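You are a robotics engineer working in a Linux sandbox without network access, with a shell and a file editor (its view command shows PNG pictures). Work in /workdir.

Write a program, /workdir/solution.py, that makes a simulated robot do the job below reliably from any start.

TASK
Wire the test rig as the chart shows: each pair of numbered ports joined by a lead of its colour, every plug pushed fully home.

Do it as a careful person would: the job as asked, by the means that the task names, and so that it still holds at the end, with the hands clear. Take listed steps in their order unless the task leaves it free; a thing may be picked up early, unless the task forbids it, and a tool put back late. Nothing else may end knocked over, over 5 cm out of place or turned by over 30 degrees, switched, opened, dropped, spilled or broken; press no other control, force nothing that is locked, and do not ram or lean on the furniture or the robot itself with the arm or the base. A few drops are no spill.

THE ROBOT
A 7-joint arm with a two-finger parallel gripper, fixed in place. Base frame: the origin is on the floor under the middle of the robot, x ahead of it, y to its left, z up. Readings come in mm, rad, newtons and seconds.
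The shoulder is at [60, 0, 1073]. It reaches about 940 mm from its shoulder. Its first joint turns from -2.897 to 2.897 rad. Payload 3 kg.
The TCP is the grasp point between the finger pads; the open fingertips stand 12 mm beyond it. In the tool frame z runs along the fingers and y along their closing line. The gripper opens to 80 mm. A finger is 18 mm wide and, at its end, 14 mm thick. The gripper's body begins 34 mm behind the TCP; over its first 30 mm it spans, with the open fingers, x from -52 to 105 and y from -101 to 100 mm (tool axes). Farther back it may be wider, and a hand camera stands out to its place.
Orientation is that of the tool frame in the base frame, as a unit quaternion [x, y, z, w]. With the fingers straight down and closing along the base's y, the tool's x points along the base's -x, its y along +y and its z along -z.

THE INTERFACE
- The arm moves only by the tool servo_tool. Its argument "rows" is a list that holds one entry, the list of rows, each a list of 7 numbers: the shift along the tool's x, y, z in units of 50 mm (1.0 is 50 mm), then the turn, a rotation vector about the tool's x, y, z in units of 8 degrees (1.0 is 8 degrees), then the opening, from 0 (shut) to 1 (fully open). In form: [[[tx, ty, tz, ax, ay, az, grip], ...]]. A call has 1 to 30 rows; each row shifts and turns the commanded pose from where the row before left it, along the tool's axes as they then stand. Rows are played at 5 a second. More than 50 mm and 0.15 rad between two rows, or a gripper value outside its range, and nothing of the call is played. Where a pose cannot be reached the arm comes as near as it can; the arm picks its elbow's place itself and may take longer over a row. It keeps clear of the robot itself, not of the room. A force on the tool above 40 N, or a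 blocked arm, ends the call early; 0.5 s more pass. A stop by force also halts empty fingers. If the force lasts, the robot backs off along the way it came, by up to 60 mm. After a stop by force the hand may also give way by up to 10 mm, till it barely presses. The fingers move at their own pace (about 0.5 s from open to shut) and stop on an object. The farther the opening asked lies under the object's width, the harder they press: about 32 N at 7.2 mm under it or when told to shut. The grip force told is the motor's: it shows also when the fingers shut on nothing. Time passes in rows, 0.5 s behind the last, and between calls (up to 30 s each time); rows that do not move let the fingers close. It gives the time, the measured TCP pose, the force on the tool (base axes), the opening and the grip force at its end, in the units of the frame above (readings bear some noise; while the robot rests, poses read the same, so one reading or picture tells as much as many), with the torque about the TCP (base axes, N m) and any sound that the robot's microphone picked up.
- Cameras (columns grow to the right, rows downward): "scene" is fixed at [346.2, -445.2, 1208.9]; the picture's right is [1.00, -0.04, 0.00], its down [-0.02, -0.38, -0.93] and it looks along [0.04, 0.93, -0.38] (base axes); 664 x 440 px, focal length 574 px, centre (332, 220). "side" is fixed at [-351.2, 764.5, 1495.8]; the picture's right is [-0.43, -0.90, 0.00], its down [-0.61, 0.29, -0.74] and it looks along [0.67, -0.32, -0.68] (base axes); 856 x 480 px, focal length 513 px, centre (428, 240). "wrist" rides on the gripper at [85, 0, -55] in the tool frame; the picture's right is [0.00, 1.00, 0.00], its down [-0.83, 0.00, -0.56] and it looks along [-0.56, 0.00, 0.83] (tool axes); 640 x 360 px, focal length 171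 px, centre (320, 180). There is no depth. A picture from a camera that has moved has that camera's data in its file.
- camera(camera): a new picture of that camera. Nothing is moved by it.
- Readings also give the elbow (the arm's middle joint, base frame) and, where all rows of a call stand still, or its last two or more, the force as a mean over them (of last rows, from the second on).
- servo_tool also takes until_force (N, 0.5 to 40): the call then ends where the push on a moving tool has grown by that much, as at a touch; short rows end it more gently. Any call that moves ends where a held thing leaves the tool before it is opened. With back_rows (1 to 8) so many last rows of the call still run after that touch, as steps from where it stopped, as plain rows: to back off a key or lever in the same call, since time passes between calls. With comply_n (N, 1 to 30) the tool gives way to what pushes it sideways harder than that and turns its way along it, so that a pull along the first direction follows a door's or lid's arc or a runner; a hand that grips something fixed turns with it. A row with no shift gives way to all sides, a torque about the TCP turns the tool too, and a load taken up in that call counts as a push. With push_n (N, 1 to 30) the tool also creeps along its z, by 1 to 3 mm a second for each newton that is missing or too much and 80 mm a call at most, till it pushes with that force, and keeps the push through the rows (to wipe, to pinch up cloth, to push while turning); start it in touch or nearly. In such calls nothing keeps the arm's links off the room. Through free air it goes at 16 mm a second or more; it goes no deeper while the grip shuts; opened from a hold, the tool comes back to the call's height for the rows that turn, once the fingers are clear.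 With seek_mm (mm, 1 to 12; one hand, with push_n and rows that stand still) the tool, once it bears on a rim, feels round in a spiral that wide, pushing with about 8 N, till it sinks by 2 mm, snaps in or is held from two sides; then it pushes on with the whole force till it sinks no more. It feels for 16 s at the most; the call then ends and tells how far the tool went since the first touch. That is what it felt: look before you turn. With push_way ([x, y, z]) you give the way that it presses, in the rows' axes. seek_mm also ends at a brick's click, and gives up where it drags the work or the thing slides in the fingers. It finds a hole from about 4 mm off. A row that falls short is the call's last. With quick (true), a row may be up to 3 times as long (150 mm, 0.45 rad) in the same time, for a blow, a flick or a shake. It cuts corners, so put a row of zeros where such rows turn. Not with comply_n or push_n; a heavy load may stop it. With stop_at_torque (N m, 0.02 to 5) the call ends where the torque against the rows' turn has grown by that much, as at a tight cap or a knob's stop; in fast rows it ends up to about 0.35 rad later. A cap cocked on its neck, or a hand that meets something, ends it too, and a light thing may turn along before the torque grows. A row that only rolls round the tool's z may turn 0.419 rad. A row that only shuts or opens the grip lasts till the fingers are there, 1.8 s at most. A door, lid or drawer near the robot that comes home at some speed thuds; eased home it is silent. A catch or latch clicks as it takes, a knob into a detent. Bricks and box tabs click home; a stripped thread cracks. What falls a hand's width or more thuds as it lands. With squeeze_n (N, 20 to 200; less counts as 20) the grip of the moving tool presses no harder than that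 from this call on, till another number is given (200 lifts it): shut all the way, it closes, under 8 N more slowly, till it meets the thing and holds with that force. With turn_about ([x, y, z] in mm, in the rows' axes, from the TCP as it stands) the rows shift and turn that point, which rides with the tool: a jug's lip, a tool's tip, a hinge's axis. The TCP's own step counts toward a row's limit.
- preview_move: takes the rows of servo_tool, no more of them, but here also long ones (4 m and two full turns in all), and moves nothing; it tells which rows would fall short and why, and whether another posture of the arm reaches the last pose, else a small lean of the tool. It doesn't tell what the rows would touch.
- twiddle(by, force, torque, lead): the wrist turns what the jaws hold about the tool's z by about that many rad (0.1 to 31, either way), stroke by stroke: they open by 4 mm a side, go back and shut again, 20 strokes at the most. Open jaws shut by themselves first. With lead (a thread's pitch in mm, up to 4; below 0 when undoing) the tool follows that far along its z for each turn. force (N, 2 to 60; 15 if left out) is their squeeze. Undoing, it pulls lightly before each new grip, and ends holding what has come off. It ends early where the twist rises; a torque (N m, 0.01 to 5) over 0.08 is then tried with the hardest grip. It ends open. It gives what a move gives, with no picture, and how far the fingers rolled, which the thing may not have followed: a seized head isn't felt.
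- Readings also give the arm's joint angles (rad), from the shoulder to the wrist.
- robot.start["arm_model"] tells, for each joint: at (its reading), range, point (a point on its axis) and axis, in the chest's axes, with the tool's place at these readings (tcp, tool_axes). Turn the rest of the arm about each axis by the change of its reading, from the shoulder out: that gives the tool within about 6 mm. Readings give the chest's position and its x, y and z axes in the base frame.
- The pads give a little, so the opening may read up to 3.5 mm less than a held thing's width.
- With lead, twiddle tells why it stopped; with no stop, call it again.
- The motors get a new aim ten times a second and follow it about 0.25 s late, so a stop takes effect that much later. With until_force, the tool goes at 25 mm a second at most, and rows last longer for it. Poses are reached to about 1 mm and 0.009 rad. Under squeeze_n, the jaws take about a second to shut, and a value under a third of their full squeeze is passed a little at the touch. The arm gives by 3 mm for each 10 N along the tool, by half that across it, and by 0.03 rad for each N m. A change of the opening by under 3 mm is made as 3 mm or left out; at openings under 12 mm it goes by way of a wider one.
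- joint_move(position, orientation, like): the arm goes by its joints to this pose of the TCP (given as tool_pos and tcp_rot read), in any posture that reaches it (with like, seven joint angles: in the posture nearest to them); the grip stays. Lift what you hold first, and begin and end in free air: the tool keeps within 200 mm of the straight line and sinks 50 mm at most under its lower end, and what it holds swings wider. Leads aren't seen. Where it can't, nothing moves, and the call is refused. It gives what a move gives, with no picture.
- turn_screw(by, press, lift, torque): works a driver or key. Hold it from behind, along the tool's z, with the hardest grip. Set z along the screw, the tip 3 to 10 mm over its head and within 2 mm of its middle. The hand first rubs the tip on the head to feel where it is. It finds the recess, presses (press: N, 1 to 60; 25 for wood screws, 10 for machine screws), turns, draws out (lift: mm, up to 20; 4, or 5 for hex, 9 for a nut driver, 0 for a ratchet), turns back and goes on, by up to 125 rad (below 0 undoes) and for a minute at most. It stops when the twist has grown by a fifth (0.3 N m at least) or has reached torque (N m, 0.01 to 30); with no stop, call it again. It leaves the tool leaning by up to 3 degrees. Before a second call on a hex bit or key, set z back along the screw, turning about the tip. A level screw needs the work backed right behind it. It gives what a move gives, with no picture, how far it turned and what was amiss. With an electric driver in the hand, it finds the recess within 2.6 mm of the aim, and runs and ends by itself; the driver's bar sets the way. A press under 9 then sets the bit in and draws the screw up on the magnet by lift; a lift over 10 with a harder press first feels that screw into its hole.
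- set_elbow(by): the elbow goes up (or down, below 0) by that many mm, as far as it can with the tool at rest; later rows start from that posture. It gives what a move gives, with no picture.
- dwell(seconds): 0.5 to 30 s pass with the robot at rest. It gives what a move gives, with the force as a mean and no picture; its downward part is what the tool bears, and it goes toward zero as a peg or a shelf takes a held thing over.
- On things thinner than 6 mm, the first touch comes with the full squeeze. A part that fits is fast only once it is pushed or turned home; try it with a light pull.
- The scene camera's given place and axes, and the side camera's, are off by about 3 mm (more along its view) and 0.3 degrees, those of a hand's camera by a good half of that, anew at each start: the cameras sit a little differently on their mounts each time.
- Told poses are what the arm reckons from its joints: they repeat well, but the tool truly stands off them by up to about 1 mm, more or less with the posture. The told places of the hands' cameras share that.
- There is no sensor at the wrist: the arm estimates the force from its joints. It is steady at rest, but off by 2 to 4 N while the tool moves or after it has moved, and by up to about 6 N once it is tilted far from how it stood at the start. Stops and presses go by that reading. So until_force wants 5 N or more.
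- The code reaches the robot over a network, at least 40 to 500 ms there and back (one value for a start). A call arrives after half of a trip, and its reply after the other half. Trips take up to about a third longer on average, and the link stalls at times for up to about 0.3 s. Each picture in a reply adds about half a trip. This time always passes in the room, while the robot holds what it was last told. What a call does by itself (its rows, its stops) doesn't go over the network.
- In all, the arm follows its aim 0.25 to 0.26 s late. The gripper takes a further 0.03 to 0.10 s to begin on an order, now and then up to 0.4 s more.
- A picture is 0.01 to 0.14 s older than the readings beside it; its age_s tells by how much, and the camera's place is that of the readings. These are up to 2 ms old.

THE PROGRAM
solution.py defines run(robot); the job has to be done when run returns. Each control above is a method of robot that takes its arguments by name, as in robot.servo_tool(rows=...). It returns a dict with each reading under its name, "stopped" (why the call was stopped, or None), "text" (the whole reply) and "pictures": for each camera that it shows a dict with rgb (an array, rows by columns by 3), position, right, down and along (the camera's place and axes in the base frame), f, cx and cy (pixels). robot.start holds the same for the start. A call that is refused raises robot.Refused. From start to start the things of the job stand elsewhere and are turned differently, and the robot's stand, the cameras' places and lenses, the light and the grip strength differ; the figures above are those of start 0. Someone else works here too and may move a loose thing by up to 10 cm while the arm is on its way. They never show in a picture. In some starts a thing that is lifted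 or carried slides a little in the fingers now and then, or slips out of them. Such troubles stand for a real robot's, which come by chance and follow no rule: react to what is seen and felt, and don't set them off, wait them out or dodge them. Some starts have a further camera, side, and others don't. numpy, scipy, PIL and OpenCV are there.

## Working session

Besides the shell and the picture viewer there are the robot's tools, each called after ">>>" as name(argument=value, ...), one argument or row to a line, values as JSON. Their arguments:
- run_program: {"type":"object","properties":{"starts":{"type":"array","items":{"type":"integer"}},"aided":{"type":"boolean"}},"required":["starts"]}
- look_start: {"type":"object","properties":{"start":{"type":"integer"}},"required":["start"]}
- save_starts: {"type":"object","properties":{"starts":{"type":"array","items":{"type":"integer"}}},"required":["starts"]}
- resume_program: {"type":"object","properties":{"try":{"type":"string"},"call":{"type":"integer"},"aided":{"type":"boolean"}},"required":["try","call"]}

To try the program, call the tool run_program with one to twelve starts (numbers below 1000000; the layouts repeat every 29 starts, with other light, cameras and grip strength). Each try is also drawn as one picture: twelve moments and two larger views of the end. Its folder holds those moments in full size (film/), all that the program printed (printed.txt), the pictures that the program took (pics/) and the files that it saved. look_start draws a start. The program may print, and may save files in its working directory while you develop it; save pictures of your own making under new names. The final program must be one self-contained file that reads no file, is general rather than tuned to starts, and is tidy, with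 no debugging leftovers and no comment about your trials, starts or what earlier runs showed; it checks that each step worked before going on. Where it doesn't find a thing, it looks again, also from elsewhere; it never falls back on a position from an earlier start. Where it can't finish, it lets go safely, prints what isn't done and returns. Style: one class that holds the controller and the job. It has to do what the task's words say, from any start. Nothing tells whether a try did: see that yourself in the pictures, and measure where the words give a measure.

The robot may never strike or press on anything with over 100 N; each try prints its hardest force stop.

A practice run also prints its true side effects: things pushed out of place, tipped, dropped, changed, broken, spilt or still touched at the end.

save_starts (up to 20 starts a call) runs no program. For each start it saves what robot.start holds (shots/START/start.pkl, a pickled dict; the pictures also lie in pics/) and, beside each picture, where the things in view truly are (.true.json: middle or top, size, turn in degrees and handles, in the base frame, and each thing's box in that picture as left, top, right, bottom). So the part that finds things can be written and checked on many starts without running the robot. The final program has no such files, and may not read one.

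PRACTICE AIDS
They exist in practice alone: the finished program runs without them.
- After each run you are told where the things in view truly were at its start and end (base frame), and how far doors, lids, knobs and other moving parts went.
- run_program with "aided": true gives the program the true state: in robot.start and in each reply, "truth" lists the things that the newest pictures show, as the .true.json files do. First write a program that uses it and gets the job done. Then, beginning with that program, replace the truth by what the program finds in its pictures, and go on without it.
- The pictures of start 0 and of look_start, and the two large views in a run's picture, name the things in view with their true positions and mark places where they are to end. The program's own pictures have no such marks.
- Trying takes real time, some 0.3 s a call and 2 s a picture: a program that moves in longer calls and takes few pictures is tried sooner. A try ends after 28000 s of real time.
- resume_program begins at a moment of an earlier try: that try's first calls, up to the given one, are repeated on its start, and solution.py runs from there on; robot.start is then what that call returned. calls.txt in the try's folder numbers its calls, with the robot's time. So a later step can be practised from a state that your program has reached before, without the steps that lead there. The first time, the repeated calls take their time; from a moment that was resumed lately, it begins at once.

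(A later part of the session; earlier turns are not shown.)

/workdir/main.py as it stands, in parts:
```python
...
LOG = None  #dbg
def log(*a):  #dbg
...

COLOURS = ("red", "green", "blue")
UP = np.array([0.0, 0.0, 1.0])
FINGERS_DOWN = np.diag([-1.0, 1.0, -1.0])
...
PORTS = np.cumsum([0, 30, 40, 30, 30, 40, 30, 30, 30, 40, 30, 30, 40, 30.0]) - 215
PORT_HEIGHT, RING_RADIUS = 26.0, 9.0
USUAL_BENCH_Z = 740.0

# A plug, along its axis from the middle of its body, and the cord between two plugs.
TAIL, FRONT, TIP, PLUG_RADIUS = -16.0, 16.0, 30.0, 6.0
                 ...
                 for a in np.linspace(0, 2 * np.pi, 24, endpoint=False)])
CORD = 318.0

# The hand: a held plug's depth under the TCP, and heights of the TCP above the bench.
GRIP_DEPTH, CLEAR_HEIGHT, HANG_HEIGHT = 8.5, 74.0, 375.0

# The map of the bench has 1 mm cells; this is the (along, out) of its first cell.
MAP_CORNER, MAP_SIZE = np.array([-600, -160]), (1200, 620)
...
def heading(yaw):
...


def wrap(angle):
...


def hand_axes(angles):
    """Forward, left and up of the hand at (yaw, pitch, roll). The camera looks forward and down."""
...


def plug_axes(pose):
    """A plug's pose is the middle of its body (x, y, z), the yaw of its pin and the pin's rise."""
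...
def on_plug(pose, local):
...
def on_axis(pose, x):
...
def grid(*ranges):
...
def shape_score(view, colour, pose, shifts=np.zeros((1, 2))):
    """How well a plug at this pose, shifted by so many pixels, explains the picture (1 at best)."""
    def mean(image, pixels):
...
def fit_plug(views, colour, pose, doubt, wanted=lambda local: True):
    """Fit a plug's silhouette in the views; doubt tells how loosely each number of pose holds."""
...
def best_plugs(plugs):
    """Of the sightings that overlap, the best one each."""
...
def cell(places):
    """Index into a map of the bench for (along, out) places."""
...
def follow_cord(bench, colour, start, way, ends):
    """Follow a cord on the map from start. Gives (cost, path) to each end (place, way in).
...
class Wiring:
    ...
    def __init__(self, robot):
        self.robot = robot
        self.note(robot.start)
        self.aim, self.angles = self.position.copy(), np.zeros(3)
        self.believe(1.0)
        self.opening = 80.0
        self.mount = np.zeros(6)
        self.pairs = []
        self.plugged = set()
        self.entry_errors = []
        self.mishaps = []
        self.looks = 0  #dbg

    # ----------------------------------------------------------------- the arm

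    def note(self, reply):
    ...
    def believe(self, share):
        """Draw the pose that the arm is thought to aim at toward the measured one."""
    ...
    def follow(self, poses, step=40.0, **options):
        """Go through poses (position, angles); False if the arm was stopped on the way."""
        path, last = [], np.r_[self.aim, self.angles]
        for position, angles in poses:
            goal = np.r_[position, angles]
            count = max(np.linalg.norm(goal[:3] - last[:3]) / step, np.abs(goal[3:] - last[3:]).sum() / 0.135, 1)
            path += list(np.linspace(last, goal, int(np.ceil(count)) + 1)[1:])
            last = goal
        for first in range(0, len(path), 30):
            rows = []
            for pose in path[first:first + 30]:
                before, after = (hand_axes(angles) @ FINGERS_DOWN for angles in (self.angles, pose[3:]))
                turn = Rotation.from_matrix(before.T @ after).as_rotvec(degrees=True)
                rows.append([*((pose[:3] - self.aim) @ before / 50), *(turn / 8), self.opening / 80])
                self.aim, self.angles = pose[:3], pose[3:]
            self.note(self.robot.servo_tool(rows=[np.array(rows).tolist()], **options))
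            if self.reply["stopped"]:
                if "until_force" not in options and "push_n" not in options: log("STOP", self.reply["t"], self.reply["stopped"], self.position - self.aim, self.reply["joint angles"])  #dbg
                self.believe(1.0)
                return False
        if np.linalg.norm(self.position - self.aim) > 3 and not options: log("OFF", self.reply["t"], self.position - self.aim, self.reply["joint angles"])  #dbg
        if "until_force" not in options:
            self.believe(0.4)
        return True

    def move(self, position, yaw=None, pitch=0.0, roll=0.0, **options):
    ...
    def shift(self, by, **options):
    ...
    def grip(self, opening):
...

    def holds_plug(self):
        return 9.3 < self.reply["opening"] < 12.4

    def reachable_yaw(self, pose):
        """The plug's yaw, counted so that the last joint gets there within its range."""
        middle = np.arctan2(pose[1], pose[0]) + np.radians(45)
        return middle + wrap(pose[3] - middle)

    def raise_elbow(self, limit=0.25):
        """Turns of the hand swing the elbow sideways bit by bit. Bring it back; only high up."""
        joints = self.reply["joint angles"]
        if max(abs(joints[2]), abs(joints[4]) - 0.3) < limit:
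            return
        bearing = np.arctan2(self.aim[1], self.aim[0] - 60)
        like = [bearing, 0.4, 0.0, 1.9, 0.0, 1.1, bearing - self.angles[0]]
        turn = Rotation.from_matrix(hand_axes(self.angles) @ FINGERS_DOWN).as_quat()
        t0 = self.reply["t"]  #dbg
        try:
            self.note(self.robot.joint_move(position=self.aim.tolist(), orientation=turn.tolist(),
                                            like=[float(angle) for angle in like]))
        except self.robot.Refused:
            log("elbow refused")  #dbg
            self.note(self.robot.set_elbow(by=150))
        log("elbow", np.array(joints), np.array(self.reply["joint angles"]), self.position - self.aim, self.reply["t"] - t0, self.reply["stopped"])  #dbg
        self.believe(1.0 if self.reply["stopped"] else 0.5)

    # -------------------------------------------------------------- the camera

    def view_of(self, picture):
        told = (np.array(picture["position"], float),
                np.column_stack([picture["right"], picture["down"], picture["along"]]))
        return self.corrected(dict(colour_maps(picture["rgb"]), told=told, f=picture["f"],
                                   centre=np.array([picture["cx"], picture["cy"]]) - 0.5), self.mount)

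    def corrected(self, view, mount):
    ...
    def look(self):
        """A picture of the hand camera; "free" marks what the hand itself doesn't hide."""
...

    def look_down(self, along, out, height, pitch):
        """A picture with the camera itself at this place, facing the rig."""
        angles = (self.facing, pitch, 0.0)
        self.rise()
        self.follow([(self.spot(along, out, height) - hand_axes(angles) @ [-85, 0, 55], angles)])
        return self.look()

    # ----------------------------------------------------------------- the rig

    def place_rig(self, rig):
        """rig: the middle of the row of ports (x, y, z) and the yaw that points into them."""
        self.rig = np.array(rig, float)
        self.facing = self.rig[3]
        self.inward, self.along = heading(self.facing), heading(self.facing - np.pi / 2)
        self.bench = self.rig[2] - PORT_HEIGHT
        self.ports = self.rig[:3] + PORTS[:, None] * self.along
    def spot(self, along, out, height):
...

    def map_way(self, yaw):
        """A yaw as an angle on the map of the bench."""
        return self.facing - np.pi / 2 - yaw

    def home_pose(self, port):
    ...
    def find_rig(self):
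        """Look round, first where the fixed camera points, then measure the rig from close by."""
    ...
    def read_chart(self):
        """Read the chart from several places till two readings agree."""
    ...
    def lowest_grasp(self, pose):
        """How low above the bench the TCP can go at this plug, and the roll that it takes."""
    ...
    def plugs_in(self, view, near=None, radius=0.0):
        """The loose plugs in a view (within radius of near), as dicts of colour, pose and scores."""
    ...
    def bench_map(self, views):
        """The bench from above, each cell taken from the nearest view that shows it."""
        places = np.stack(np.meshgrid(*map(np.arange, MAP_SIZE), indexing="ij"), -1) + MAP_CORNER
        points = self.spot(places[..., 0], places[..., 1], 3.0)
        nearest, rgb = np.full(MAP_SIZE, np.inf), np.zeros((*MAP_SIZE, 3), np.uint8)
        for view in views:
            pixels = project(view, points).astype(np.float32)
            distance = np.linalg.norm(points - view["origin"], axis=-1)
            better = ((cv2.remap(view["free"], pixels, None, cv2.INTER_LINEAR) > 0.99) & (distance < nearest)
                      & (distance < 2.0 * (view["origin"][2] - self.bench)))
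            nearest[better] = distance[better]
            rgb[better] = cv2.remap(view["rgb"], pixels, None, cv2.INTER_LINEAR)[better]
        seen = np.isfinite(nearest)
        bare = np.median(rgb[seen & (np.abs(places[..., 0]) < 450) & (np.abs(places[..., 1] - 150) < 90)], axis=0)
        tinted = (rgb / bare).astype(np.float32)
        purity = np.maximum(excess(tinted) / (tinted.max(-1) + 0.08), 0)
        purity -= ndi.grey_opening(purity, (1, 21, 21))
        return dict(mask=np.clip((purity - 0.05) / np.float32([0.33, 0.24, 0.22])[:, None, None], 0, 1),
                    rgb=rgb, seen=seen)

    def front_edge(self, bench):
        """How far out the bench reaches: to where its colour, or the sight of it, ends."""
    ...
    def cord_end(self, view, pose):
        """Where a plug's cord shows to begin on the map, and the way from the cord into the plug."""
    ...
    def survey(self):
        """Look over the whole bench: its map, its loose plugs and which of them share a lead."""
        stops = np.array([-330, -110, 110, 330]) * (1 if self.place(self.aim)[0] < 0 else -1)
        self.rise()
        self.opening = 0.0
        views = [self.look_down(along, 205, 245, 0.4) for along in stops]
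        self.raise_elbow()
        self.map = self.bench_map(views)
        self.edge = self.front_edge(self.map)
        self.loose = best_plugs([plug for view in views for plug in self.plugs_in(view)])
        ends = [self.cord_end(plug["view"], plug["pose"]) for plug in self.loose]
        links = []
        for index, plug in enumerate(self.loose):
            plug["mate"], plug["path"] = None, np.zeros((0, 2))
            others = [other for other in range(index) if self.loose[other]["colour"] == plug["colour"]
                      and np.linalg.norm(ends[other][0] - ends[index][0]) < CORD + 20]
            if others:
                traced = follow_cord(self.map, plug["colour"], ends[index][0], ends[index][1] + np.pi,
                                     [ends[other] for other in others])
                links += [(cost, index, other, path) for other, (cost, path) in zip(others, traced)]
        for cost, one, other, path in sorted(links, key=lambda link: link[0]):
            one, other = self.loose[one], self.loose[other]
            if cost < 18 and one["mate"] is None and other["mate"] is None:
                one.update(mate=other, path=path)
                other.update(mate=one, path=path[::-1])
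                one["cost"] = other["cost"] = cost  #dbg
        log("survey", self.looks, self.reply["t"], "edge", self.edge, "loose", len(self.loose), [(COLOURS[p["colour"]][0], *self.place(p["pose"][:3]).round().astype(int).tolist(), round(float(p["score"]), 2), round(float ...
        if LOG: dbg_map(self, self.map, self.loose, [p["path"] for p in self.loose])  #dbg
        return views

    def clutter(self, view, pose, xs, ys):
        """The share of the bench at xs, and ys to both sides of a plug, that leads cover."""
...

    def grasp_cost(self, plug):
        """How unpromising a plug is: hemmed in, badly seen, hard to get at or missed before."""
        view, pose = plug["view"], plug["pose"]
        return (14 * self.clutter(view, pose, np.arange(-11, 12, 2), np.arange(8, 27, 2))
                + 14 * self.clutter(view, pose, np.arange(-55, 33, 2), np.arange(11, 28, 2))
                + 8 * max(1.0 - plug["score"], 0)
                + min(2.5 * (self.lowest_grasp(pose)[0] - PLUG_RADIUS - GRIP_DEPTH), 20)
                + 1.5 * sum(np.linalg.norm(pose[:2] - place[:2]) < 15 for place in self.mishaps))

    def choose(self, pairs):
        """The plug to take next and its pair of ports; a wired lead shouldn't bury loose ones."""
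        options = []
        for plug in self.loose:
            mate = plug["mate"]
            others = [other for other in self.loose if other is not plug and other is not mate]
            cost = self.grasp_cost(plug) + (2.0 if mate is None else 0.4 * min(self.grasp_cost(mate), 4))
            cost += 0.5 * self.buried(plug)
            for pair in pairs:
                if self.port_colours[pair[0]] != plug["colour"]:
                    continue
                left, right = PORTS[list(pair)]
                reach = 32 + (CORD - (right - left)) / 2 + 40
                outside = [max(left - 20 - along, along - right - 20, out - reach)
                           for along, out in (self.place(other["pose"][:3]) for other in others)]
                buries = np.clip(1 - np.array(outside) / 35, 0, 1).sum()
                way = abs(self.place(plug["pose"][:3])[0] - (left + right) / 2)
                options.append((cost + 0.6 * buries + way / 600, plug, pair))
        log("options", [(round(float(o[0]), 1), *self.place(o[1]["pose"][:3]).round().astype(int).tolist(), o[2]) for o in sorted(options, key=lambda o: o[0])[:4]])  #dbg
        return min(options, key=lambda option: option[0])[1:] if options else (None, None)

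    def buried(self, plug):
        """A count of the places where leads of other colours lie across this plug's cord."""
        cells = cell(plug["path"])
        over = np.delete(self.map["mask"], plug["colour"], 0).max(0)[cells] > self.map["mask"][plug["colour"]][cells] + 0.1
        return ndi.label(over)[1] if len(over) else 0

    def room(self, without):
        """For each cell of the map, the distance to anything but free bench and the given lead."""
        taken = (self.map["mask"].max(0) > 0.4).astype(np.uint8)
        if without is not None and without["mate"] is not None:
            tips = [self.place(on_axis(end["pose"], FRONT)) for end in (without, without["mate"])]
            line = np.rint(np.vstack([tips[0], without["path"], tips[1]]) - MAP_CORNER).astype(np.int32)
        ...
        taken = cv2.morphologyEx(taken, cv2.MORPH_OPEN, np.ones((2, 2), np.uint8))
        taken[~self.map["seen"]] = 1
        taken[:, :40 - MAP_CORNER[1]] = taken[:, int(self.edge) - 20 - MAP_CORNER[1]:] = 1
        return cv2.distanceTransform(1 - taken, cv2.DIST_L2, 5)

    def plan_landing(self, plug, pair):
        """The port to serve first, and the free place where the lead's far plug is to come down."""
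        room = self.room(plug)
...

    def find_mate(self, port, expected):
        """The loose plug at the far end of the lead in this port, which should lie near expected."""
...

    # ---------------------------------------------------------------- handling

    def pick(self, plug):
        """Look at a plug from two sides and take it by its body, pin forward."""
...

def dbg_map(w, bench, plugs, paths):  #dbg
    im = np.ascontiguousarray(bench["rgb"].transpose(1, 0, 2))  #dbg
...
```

```bash
cd /workdir && cp main.py old1.py && python - <<'E'
s=open('main.py').read()
def sub(a,b,new):
    global s
    i=s.index(a);j=s.index(b,i)
    s=s[:i]+new+s[j:]
def rep(a,b):
    global s
    assert s.count(a)==1,(a,s.count(a))
    s=s.replace(a,b)

rep('''        self.plugged = set()
        self.entry_errors = []
''','''        self.plugged = set()
        self.map, self.edge, self.loose = None, 0.0, []
        self.held = None
        self.landing = np.array([0.0, 180.0])
        self.entry_errors = []
''')
rep('''        if np.linalg.norm(self.position - self.aim) > 3 and not options: log("OFF", self.reply["t"], self.position - self.aim, self.reply["joint angles"])  #dbg
        if "until_force" not in options:
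            self.believe(0.4)
        return True
''','''        if np.linalg.norm(self.position - self.aim) > 2.5:
            self.note(self.robot.servo_tool(rows=[[[0.0] * 6 + [self.opening / 80]] * 3]))
        if np.linalg.norm(self.position - self.aim) > 3: log("OFF", self.reply["t"], self.position - self.aim, self.reply["joint angles"], self.reply["force"])  #dbg
        if not options:
            self.believe(0.4 if np.linalg.norm(self.position - self.aim) < 4 else 1.0)
        return True
''')
rep('''    def holds_plug(self):
        return 9.3 < self.reply["opening"] < 12.4
''','''    def holds_plug(self):
        return 9.3 < self.reply["opening"] < 12.4

    def push(self, force, rows, **options):
        """Push the held plug toward the rig with this force. True if it's heard to snap home."""
        way = self.inward @ hand_axes(self.angles) @ FINGERS_DOWN
        self.note(self.robot.servo_tool(rows=[[[0.0] * 7] * rows], push_n=force, push_way=way.tolist(), **options))
        self.believe(1.0)
        return any(line.startswith("heard") and "snap" in line for line in self.reply["text"].splitlines())
''')
sub('    def raise_elbow','    # -------------------------------------------------------------- the camera','''    def raise_elbow(self):
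        """Moves of the hand swing the elbow sideways bit by bit. Bring it back; only in free air."""
        joints = self.reply["joint angles"]
        if abs(joints[2]) < 0.3 and abs(joints[4]) < 0.6:
            return
        bearing = np.arctan2(self.aim[1], self.aim[0] - SHOULDER[0])
        like = [bearing, 0.3, 0.0, 2.0, 0.0, 1.1, bearing - self.angles[0]]
        turn = Rotation.from_matrix(hand_axes(self.angles) @ FINGERS_DOWN).as_quat()
        t0 = self.reply["t"]  #dbg
        try:
            self.note(self.robot.joint_move(position=self.aim.tolist(), orientation=turn.tolist(),
                                            like=[float(angle) for angle in like]))
        except self.robot.Refused:
            log("elbow REFUSED")  #dbg
            self.note(self.robot.set_elbow(by=150))
        log("elbow", np.array(joints), np.array(self.reply["joint angles"]), self.position - self.aim, self.reply["t"] - t0, self.reply["stopped"])  #dbg
        self.believe(1.0 if self.reply["stopped"] else 0.5)

''')
rep('''USUAL_BENCH_Z = 740.0
''','''USUAL_BENCH_Z = 740.0
''')
rep('''GRIP_DEPTH, CLEAR_HEIGHT, HANG_HEIGHT = 8.5, 74.0, 375.0
''','''GRIP_DEPTH, CLEAR_HEIGHT, HANG_HEIGHT = 8.5, 74.0, 375.0
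SHOULDER = np.array([60.0, 0.0])
''')
sub('    def look_down','    # ----------------------------------------------------------------- the rig','''    def look_down(self, along, out, height, pitch, turn=0.0):
        """A picture with the camera itself at this place, facing the rig but for turn."""
        angles = (self.facing + turn, pitch, 0.0)
        self.rise()
        self.follow([(self.spot(along, out, height) - hand_axes(angles) @ [-85, 0, 55], angles)])
        if height > 200:
            self.raise_elbow()
        return self.look()

''')
rep('''    def map_way(self, yaw):''','''    def out_of_reach(self, places):
        """By how much (along, out) places lie too near or too far for the hand to work there."""
        radius = np.linalg.norm(self.spot(places[..., 0], places[..., 1], 0)[..., :2] - SHOULDER, axis=-1)
        return np.maximum(np.abs(radius - 550) - 200, 0)

    def map_way(self, yaw):''')
rep('''        purity -= ndi.grey_opening(purity, (1, 21, 21))
        return dict(mask=np.clip((purity - 0.05) / np.float32([0.33, 0.24, 0.22])[:, None, None], 0, 1),
                    rgb=rgb, seen=seen)
''','''        wide = ndi.grey_opening(purity, (1, 21, 21))
        return dict(mask=np.clip((purity - wide - 0.05) / np.float32([0.33, 0.24, 0.22])[:, None, None], 0, 1),
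                    bench=seen & (wide.max(0) < 0.11), rgb=rgb, seen=seen)
''')
sub('        stops = np.array([-330','        ends = [self.cord_end(plug["view"]','''        side = 1 if self.place(self.aim)[0] < 0 else -1
        self.rise()
        self.opening = 0.0
        views = [self.look_down(side * along, 235, 245, 0.3) for along in (-300, -100, 100, 300)]
        self.edge = self.front_edge(self.bench_map(views))
        self.loose = best_plugs([plug for view in views for plug in self.plugs_in(view)])
        if sum(plug["score"] > 0.8 for plug in self.loose) < len(PORTS) - len(self.plugged):
            views += [self.look_down(side * along, 170, 195, 0.1, -side * along / 500) for along in (270, 0, -270)]
            self.loose = best_plugs(self.loose + [plug for view in views[4:] for plug in self.plugs_in(view)])
        self.views, self.map = views, self.bench_map(views)
''')
rep('''        self.map, self.edge, self.loose = None, 0.0, []''','''        self.views, self.map, self.edge, self.loose = [], None, float(MAP_SIZE[1]), []''')
rep('''        if LOG: dbg_map(self, self.map, self.loose, [p["path"] for p in self.loose])  #dbg
        return views
''','''        if LOG: dbg_map(self, self.map, self.loose, [p["path"] for p in self.loose])  #dbg
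''')
rep('''    def grasp_cost(self, plug):''','''    def grasp_cost(self, plug):''')
rep('''                + 1.5 * sum(np.linalg.norm(pose[:2] - place[:2]) < 15 for place in self.mishaps))
''','''                + self.out_of_reach(self.place(pose[:3])) / 12
                + 3 * sum(np.linalg.norm(pose[:2] - place[:2]) < 15 for place in self.mishaps))
''')
sub('    def choose','    def buried','''    def choose(self, pairs):
        """The plug to take next and its pair of ports; a wired lead shouldn't bury loose ones."""
        options = []
        for plug in self.loose:
            cost = self.grasp_cost(plug)
            if cost > 12:
                continue
            cost += 0.5 * self.buried(plug) + (1.5 if plug["mate"] is None else 0)
            others = [other for other in self.loose
                      if other is not plug and other is not plug["mate"] and other["score"] > 0.75]
            for pair in pairs:
                if self.port_colours[pair[0]] == plug["colour"]:
                    cover = sum(0.3 * self.cover(pair, other) + 1.2 * min(
                        self.cover(pair, other), self.cover(pair, other["mate"] or other)) for other in others)
                    way = abs(self.place(plug["pose"][:3])[0] - PORTS[list(pair)].mean())
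                    options.append((cost + cover + way / 800, plug, pair))
        log("options", [(round(float(o[0]), 1), *self.place(o[1]["pose"][:3]).round().astype(int).tolist(), o[2]) for o in sorted(options, key=lambda o: o[0])[:4]])  #dbg
        return min(options, key=lambda option: option[0])[1:] if options else (None, None)

    def cover(self, pair, plug):
        """How likely, from 0 to 1, the lead of a pair of ports would come to lie over a loose plug."""
        (left, right), (along, out) = PORTS[list(pair)], self.place(plug["pose"][:3])
        beside = max(left - along, along - right, 0)
        return np.clip(1.2 - beside / 70, 0, 1) * np.clip((80 + (CORD - right + left) / 2 - out) / 90, 0, 1)

''')
rep('''        taken[~self.map["seen"]] = 1
''','''        taken[~self.map["bench"]] = 1
''')
sub('    def plan_landing','    def find_mate','''    def plan_landing(self, plug, ports):
        """The port to serve first, and the free place where the lead's far plug is to come down."""
        places = grid(np.arange(-420, 421, 10), np.arange(100, self.edge - 60, 10))
        free = np.minimum(self.room(plug)[cell(places)], 75) - self.out_of_reach(places)
        for place in self.mishaps:
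            free -= 25 * (np.linalg.norm(places - self.place(place[:3]), axis=1) < 50)
        options = []
        for port in ports:
            distance = np.linalg.norm(places - [PORTS[port], 45], axis=1)
            worth = free - 0.12 * np.abs(distance - 225) - 1000 * (distance > 255)
            options.append((worth.max(), port, places[worth.argmax()]))
        log("landing", *max(options, key=lambda option: option[0]))  #dbg
        return max(options, key=lambda option: option[0])[1:]

''')
sub('    def find_mate','    # ---------------------------------------------------------------- handling','''    def find_mate(self, port):
        """The loose plug at the far end of the lead in this port, or None if there's any doubt."""
        colour, views = self.port_colours[port], []
        self.rise()
        self.opening = 80.0
        for lean, out, height in ((0.3, 205, 230), (0.9, 215, 230), (0.0, 170, 260)):
            along = PORTS[port] + lean * (self.landing[0] - PORTS[port])
            views.append(self.look_down(np.clip(along, -320, 320), out, height, 0.25))
            plugs = best_plugs([plug for view in views for plug in self.plugs_in(view, self.ports[port], CORD + 65)
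                                if plug["colour"] == colour])
            self.map = self.bench_map(views)
            nearest = min(views, key=lambda view: np.linalg.norm(view["origin"] - self.ports[port]))
            start, way = self.cord_end(nearest, self.home_pose(port))
            traced = follow_cord(self.map, colour, start, way + np.pi,
                                 [self.cord_end(plug["view"], plug["pose"]) for plug in plugs])
            for plug, (cost, _) in zip(plugs, traced):
                unmoved = any(old["mate"] is not None and np.linalg.norm(old["pose"][:2] - plug["pose"][:2]) < 6
                              and abs(wrap(old["pose"][3] - plug["pose"][3])) < 0.2 for old in self.loose)
                astray = np.linalg.norm(self.place(plug["pose"][:3]) - self.landing)
                plug["doubt"] = cost + 14 * unmoved + min(astray / 20, 6) + 10 * max(1 - plug["score"], 0)
            log("mate", self.looks, self.landing, [(*self.place(p["pose"][:3]).round().astype(int).tolist(), round(float(p["score"]), 2), round(float(c), 1), round(float(p["doubt"]), 1)) for p, (c, _) in zip(plugs, traced) if c < 60])  #dbg
            if LOG: dbg_map(self, self.map, plugs, [min(traced, key=lambda t: t[0])[1]] if traced else [])  #dbg
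            plugs.sort(key=lambda plug: plug["doubt"])
            if plugs and plugs[0]["doubt"] < min([18] + [plug["doubt"] - 7 for plug in plugs[1:]]):
                return plugs[0]
        return None

    def free_cord(self):
        """A pose on a loose lead's cord where the fingers have room to pinch it, or None."""
        room = self.map["mask"].max(0)
        options = []
        for colour in {self.port_colours[pair[0]] for pair in self.open_pairs()}:
            own = ndi.gaussian_filter(self.map["mask"][colour], 1.5)
            places = np.argwhere((own > 0.45) & (own >= ndi.maximum_filter(own, 3) - 0.02))[::3] + MAP_CORNER
            usable = (np.abs(places[:, 0]) < 520) & (places[:, 1] < self.edge - 20) & (self.out_of_reach(places) < 25)
            usable &= (places[:, 1] > 20) | (np.abs(places[:, 0]) > 270)
            for pair in self.pairs:
                if pair[0] in self.plugged and self.port_colours[pair[0]] == colour:
                    usable &= sum(np.linalg.norm(places - [PORTS[port], 32], axis=1) for port in pair) > CORD + 25
            for place in places[usable]:
                for yaw in self.facing + np.arange(12) * np.pi / 12:
                    pose = np.r_[self.spot(*place, 2), yaw, 0]
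                    on_cord = own[cell(self.place(on_axis(pose, np.arange(-14, 15, 4))))].min()
                    if on_cord > 0.3 and self.lowest_grasp(pose)[0] < 13.5:
                        beside = on_plug(pose, grid(np.arange(-24, 25, 3), np.r_[-30:-5:3, 6:31:3], [0]))
                        missed = sum(np.linalg.norm(pose[:2] - place[:2]) < 30 for place in self.mishaps)
                        options.append((8 * room[cell(self.place(beside))].mean() - on_cord + missed, pose))
        return min(options, key=lambda option: option[0])[1] if options else None

''')
sub('    def pick(self','def dbg_map','''    def measure(self, plug):
        """Look at a plug closely from two sides, ending above it. Gives the views and its pose."""
        colour, pose, views = plug["colour"], plug["pose"], []
        self.rise()
        self.opening = 30.0
        for _ in range(4):
            left = heading(pose[3] + np.pi / 2)
            aside = 0.0 if views else 65 * left * np.sign(left @ (self.spot(0, 200, 0) - pose[:3]))
            self.move(np.r_[pose[:2], self.bench + CLEAR_HEIGHT] + 25 * heading(pose[3]) + aside,
                      None if views else self.reachable_yaw(pose))
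            views.append(self.look())
            seen = [other["pose"] for other in self.plugs_in(views[-1], pose, 32)
                    if other["colour"] == colour and np.linalg.norm(other["pose"][:2] - pose[:2]) < 16]
            if not seen:
                log("pick: NOT THERE", self.looks)  #dbg
                break
            before, pose = pose, min(seen, key=lambda other: np.linalg.norm(other[:2] - pose[:2]))
            if abs(wrap(pose[3] - before[3])) > 0.5:
                log("pick: TURNED", self.looks)  #dbg
                views = []
            elif len(views) == 2:
                pose = np.r_[(pose[:3] + before[:3]) / 2, pose[3:]]
                pose = max((fit_plug(views, colour, pose + [0, 0, lift, 0, 0], (6, 6, 6, 0.3, 0.2)) for lift in (0, 5)),
                           key=lambda fit: sum(shape_score(view, colour, fit)[0] for view in views))
                pose[2] = max(pose[2] - 0.7, self.bench + PLUG_RADIUS)
                return views, pose
        return [], None

    def pick(self, plug):
        """Take a plug by its body, pin forward, and lift it off the bench."""
        views, pose = self.measure(plug)
        if pose is None:
            return False
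        hemmed = self.clutter(views[-1], pose, np.arange(-11, 12, 1), np.arange(7, 27, 1))
        height, roll = self.lowest_grasp(pose)
        log("pick", self.looks, self.reply["t"], COLOURS[plug["colour"]], self.place(pose[:3]), "h", pose[2] - self.bench, "yaw", float(np.degrees(self.angles[0] - self.facing)), "rise", float(np.degrees(pose[4])), "shape", np.array([shape_score(v, plug["colour"], pose)[0] for v in views]), "hemmed", hemmed, "tcp", height, roll)  #dbg
        if height > pose[2] - self.bench + GRIP_DEPTH + 2.5:
            return False
        self.opening = 19.0 if hemmed > 0.03 else 22.0
        if not self.close_on(np.r_[pose[:2], self.bench + height], pose[3], roll):
            return False
        self.held = np.array([0, 0, pose[2] - self.position[2], 0, pose[4]])
        return self.holds_plug() and self.shift(30 * UP, step=5, until_force=9) and self.holds_plug()

    def close_on(self, target, yaw, roll=0.0):
        """Lower the open fingers to target, feeling for the last stretch, and shut them."""
        yaw = self.angles[0] + wrap(yaw - self.angles[0])
        if not self.follow([(target + rise * UP, (yaw, 0, roll)) for rise in (55, 22)], step=16):
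            return False
        if not self.move(target, yaw, 0, roll, step=5, until_force=7):
            log("  TOUCHED at", self.position[2] - target[2])  #dbg
            if self.position[2] > target[2] + 4.5:
                return False
        self.grip(0.0)
        log("  grip", self.reply["opening"], self.reply["grasp_force"], (self.position - target) @ self.hand, self.reply["force"], self.reply["joint angles"])  #dbg
        return True

    def lift_clear(self, guarded):
        """Lift the held lead till it hangs free above the landing place; guarded, feel for snags."""
        along, out = self.place(self.aim)
        top = self.spot(np.clip(along, -300, 300), np.clip(out, 130, self.edge - 110), HANG_HEIGHT)
        options = dict(step=20, until_force=10) if guarded else dict(step=24)
        if not (self.move(top, **options)
                and self.move(self.spot(self.landing[0], self.landing[1] - 40, HANG_HEIGHT), self.facing, step=24)):
            log("LIFT stopped", self.reply["stopped"], self.position[2] - self.bench)  #dbg
            return False
        self.raise_elbow()
        return True

    def lay_out(self, port):
        """Set the far plug of the hanging lead down, and lay its cord toward the port."""
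        level = (self.facing, 0, 0)
        return self.holds_plug() and self.follow(
            [(self.aim - 55 * UP, level), (self.spot(PORTS[port], 8, 90), level)], step=18)

    def held_pose(self, colour):
        """The pose of the plug in the fingers, in the hand's axes; None if none is seen there."""
        view = self.look()
        view.update(origin=(view["origin"] - self.position) @ self.hand, axes=self.hand.T @ view["axes"])

        def beyond_pads(local):
            return (local[:, 0] < -10) | (np.abs(local[:, 1]) < 4.2)

        def change(pose):
            return (((pose - self.held) / [2.5, np.inf, 2.0, np.inf, 0.1]) ** 2).sum()

        guesses = [self.held + [x, 0, z, 0, rise]
                   for x, z, rise in grid([-8, -4, 0, 4, 8], [-2, 0, 2, 4], np.radians(np.arange(-30, 31, 6)))]
        shifts = grid([-2, 0, 2], [0])
        guess = max(guesses, key=lambda pose: shape_score(view, colour, pose, shifts).max() - 0.03 * change(pose) ** 0.5)
        pose = fit_plug([view], colour, guess, (1.5, 1.5, 2.0, 0.003, 0.15), beyond_pads)
        shape = shape_score(view, colour, pose)[0]
        pose += BLUR_BIAS
        log("  held", self.looks, pose[:3], float(np.degrees(pose[4])), "shape", shape, "expected", self.held[[0, 2]], float(np.degrees(self.held[4])), "change", change(pose), "opening", self.reply["opening"])  #dbg
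        if shape < 0.55:
            return None
        return (pose + self.held) / 2 if change(pose) < 2 else pose

    def insert(self, port):
        """Bring the held plug to the port, feel it in and press it home. True if it's left there."""
        for attempt in range(3):
            if not (self.move(self.spot(PORTS[port], 8, 90), self.facing, step=22) and self.holds_plug()):
                return False
            held = self.held_pose(self.port_colours[port])
            if held is None or not -0.42 < held[4] < 0.22 or not -6 < held[0] < 10:
                return False
            angles = (self.facing, held[4], 0.0)
            tip = on_axis(held, TIP)
            usual = np.median(self.entry_errors[-5:], axis=0) if self.entry_errors else 0.0
            start = self.ports[port] - 5 * self.inward - hand_axes(angles) @ tip + usual
            if self.follow([(start + 45 * UP, angles), (start, angles)], step=12) and self.holds_plug():
                if np.linalg.norm(self.position - start) > 0.8:
                    self.follow([(start, angles)])
                t0, p0 = self.reply["t"], self.position - start  #dbg
                snapped = self.push(9, 5, seek_mm=4 + attempt)
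                error = self.position + self.hand @ tip - self.ports[port]
                depth = error @ self.inward
                log("  seek", port + 1, "start", p0 @ self.hand, "err", error @ hand_axes((self.facing, 0, 0)), "dt", self.reply["t"] - t0, "ang", np.degrees(self.angles - angles), (self.reply["stopped"] or "none")[17:45], self.reply["opening"], "snap" * snapped)  #dbg
                if snapped or (depth > 3 and self.holds_plug()):
                    if self.press_and_release(snapped) or self.settle(port):
                        self.entry_errors.append(error - depth * self.inward)
                        self.plugged.add(port)
                    return port in self.plugged
                self.shift(-(max(depth, 0) + 7) * self.inward, step=4)
            self.rise()
        return False

    def press_and_release(self, snapped=False):
        """Press the held plug on into its port, giving way sideways, and let go. True if it snapped."""
        for force in (22, 30):
            snapped |= self.push(force, 10, comply_n=2)
            log("  press", force, "out", float(self.place(self.position)[1]), np.array(self.reply["force"]) @ self.hand, (self.reply["stopped"] or "")[17:60], "snap" * snapped)  #dbg
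            if snapped:
                break
        self.push(4, 5, comply_n=2)
        self.grip(18.0)
        self.rise()
        return snapped

    def standing_out(self, view, port):
        """How far the plug in a port stands out of it; None if no plug is seen there."""
        colour, home = self.port_colours[port], self.home_pose(port)
        view = dict(view, origin=(view["origin"] - home[:3]) @ plug_axes(home), axes=plug_axes(home).T @ view["axes"])
        guesses = [np.array([-x, 0, 0, 0, 0.0]) for x in range(0, 13, 2)]
        guess = max(guesses, key=lambda pose: shape_score(view, colour, pose)[0] + pose[0] / 100)
        pose = fit_plug([view], colour, guess, (4, 1.5, 0.1, 0.02, 0.005), lambda local: local[:, 0] < 2)
        shape = shape_score(view, colour, pose)[0]
        log("  port", port + 1, self.looks, pose[:3], "shape", shape)  #dbg
        return -pose[0] if shape > 0.4 and abs(pose[1]) < 3 else None

    def grip_in_port(self, port, gap=0.0):
        """Take hold of the plug that sits in a port; False if the fingers find none."""
        self.rise()
        self.opening = 18.0
        self.held = np.array([1, 0, 1 - GRIP_DEPTH, 0, 0.0])
        target = self.spot(PORTS[port], FRONT + gap + 1, PORT_HEIGHT + GRIP_DEPTH - 1)
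        self.move(target + 55 * UP, self.facing)
        if self.close_on(target, self.facing) and self.holds_plug():
            return True
        self.grip(18.0)
        self.rise()
        return False

    def settle(self, port):
        """See whether a port's plug is home, and press it again if not. True if it's home."""
        for _ in range(3):
            gap = self.standing_out(self.look_down(PORTS[port], 70, 145, 0.0), port)
            if gap is not None and gap < HOME_GAP:
                return True
            log("SETTLE", port + 1, gap)  #dbg
            if not self.grip_in_port(port, gap or 0.0):
                return False
            if self.press_and_release() or gap is None:
                return True
        self.unplug(port)
        return False

    def unplug(self, port):
        """Draw the plug out of a port and keep hold of it."""
        if not self.grip_in_port(port):
            return False
        self.shift(-28 * self.inward, step=2)
        log("UNPLUG", port + 1, self.reply["force"], self.reply["opening"], self.reply["stopped"])  #dbg
        if not self.holds_plug() or self.place(self.position)[1] < FRONT + 18:
            self.grip(18.0)
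            self.rise()
            return False
        self.plugged.discard(port)
        return self.rise()

    def put_down(self):
        """Lay what the fingers hold on the freest part of the bench nearby."""
        if self.opening == 0 and self.reply["opening"] > 1.5:
            places = grid(np.arange(-400, 401, 10), np.arange(110, self.edge - 60, 10))
            worth = (np.minimum(self.room(None)[cell(places)], 55) - self.out_of_reach(places)
                     - 0.1 * np.linalg.norm(places - self.place(self.aim), axis=1))
            for port in self.half_wired():
                worth -= 1000 * (np.linalg.norm(places - [PORTS[port], 32], axis=1) > CORD - 70)
            self.landing = places[worth.argmax()]
            log("PUT DOWN", self.landing, self.reply["opening"])  #dbg
            if self.move(self.spot(*self.landing, CLEAR_HEIGHT), step=20, until_force=10):
                self.move(self.spot(*self.landing, 17), step=5, until_force=6)
            elif self.position[2] > self.bench + CLEAR_HEIGHT:
                self.move(np.r_[self.aim[:2], self.bench + CLEAR_HEIGHT], step=20, until_force=10)
        self.grip(max(self.opening, self.reply["opening"] + 8, 18.0))
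        self.rise()

    # ----------------------------------------------------------------- the job

    def half_wired(self):
        return [port for pair in self.pairs for port in pair if set(pair) & self.plugged == {port}]

    def open_pairs(self):
        return [pair for pair in self.pairs if not set(pair) <= self.plugged]

    def pair_of(self, port):
        return next(pair for pair in self.pairs if port in pair)

    def begin_lead(self):
        """Put one plug of a new lead into a port."""
        self.survey()
        plug, pair = self.choose(self.open_pairs())
        if plug is None:
            self.draw_out_lead()
            return
        port, self.landing = self.plan_landing(plug, pair)
        self.loose = [other for other in self.loose if other is not plug and other is not plug["mate"]]
        guarded = any(self.cover(wired, end) > 0 for wired in self.pairs if wired[0] in self.plugged
                      for end in (plug, plug["mate"] or plug))
        if not (self.pick(plug) and self.lift_clear(guarded) and self.lay_out(port) and self.insert(port)):
            log("FAILED first", port + 1)  #dbg
            self.mishaps.append(plug["pose"])
            self.put_down()

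    def finish_lead(self, first):
        """Put the loose plug of the lead in port first into that port's partner."""
        port = sum(self.pair_of(first)) - first
        for _ in range(3):
            plug = self.find_mate(first)
            if plug is None or self.grasp_cost(plug) > 9:
                log("FAILED mate", first + 1, plug and self.grasp_cost(plug))  #dbg
                break
            self.landing = self.place(plug["pose"][:3])
            if self.pick(plug) and self.rise() and self.insert(port):
                return
            log("FAILED second", port + 1)  #dbg
            self.mishaps.append(plug["pose"])
            self.put_down()
        self.lay_out_anew(first)

    def lay_out_anew(self, first):
        """When a lead's loose plug can't be had, take the lead out again and lay it elsewhere."""
        self.mishaps.append(self.spot(*self.landing, 0))
        self.survey()
        port, self.landing = self.plan_landing(None, self.pair_of(first))
        if not self.unplug(first):
            if not self.settle(first):
                self.plugged.discard(first)
            self.put_down()
        elif not (self.lift_clear(True) and self.lay_out(port) and self.insert(port)):
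            self.put_down()

    def draw_out_lead(self):
        """When no plug can be had, move a lead by its cord to a free part of the bench."""
        pose = self.free_cord()
        log("DRAW OUT", None if pose is None else self.place(pose[:3]))  #dbg
        if pose is None:
            return
        self.mishaps.append(pose)
        places = grid(np.arange(-400, 401, 10), np.arange(110, self.edge - 80, 10))
        worth = ndi.uniform_filter(self.room(None), (120, 1))[cell(places)] - self.out_of_reach(places)
        self.landing = places[worth.argmax()]
        self.opening = 22.0
        self.move(np.r_[pose[:2], self.bench + CLEAR_HEIGHT], self.reachable_yaw(pose))
        if self.close_on(np.r_[pose[:2], self.bench + 11.5], pose[3]) and self.reply["opening"] > 1.5 \\
                and self.lift_clear(True):
            ends = self.landing[0] + np.array([1, -1]) * 80 * (np.sign(self.landing[0]) or 1)
            self.move(self.spot(ends[0], self.landing[1], 250), step=24)
            self.move(self.spot(ends[1], self.landing[1], 40), step=15)
            self.grip(22.0)
        self.put_down()

    def check_ports(self):
        """Look along the row of ports and see to every plug that doesn't look fully home."""
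        self.rise()
        self.opening = 18.0
        doubtful = []
        for group in np.array_split(np.arange(len(PORTS)), 5):
            view = self.look_down(PORTS[group].mean(), 70, 145, 0.0)
            gaps = {port: self.standing_out(view, port) for port in group.tolist() if port in self.plugged}
            doubtful += [port for port, gap in gaps.items() if gap is None or gap > HOME_GAP]
        for port in doubtful:
            if not self.settle(port):
                self.plugged.discard(port)
                self.put_down()

    def wire(self):
        for _ in range(40):
            if self.half_wired():
                self.finish_lead(self.half_wired()[0])
            else:
                self.begin_lead()
            if not self.open_pairs():
                self.check_ports()
                if not self.open_pairs():
                    return

    def work(self):
        """Do the job, and tell what is left of it."""
        if not self.find_rig():
            return "the rig was not found"
        if not self.read_chart():
            return "the chart could not be read"
        try:
            self.wire()
        except self.robot.Refused as refusal:
            print(f"A move was refused: {refusal}")
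            self.put_down()
        self.rise()
        self.opening = 80.0
        self.move(self.spot(0, 170, 260), self.facing)
        self.look()  #dbg
        log("END", self.reply["t"], self.open_pairs())  #dbg
        return ", ".join(f"{a + 1}-{b + 1} not joined" for a, b in self.open_pairs())


''')
rep('''CORD = 318.0
''','''CORD = 318.0
HOME_GAP = 1.8
# Blur rounds off the tail of a plug that is seen in the fingers; this much of its pose is lost.
BLUR_BIAS = np.array([-0.8, 0, 0, 0, 0.04])
''')
s=s.replace('self.views, self.map = views, self.bench_map(views)','self.map = self.bench_map(views)').replace('self.views, self.map, self.edge, self.loose = [], None,','self.map, self.edge, self.loose = None,')
open('main.py','w').write(s)
E
python -m pyflakes main.py 2>/dev/null; python -c "import main"; cp main.py solution.py
cat > sm.py <<'E'
import sys,glob,re,numpy as np
for d in sorted(glob.glob(f'/workdir/runs/{sys.argv[1]}_*'),key=lambda d:int(d.split('start')[1])):
    try: L=open(d+'/log.txt').read().splitlines()
    except Exception: print(d,'nolog');continue
    seeks=[l for l in L if l.startswith('  seek')]
    dts=[float(re.search(r'dt ([\d.]+)',l)[1]) for l in seeks]
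    g=[float(l.split()[2]) for l in L if l.startswith('  grip')]
    gaps=[-float(re.search(r'\[(-?[\d.]+)',l)[1]) for l in L if l.startswith('  port')][-14:]
    p=[l for l in L if l.startswith('  press')]
    print('==',d.split('/')[-1],L[-1][:40],'| seeks',len(seeks),'snap@seek',sum('snap' in l for l in seeks),'dt',np.round(np.median(dts),1) if dts else '',max(dts,default=0),'p30',sum('press 30' in l for l in p),'grip',np.median(g) if g else '','gaps',min(gaps,default=0),max(gaps,default=0))
    if len(sys.argv)>2: continue
    n=0
    for l in L:
        if re.search(r'[A-Z]{4}|OFF',l) and not l.startswith('END'):
            n+=1
            if n<=12: print('    ',l[:150])
    if n>12: print('     ...',n)
E
```

```text
(no output)
```

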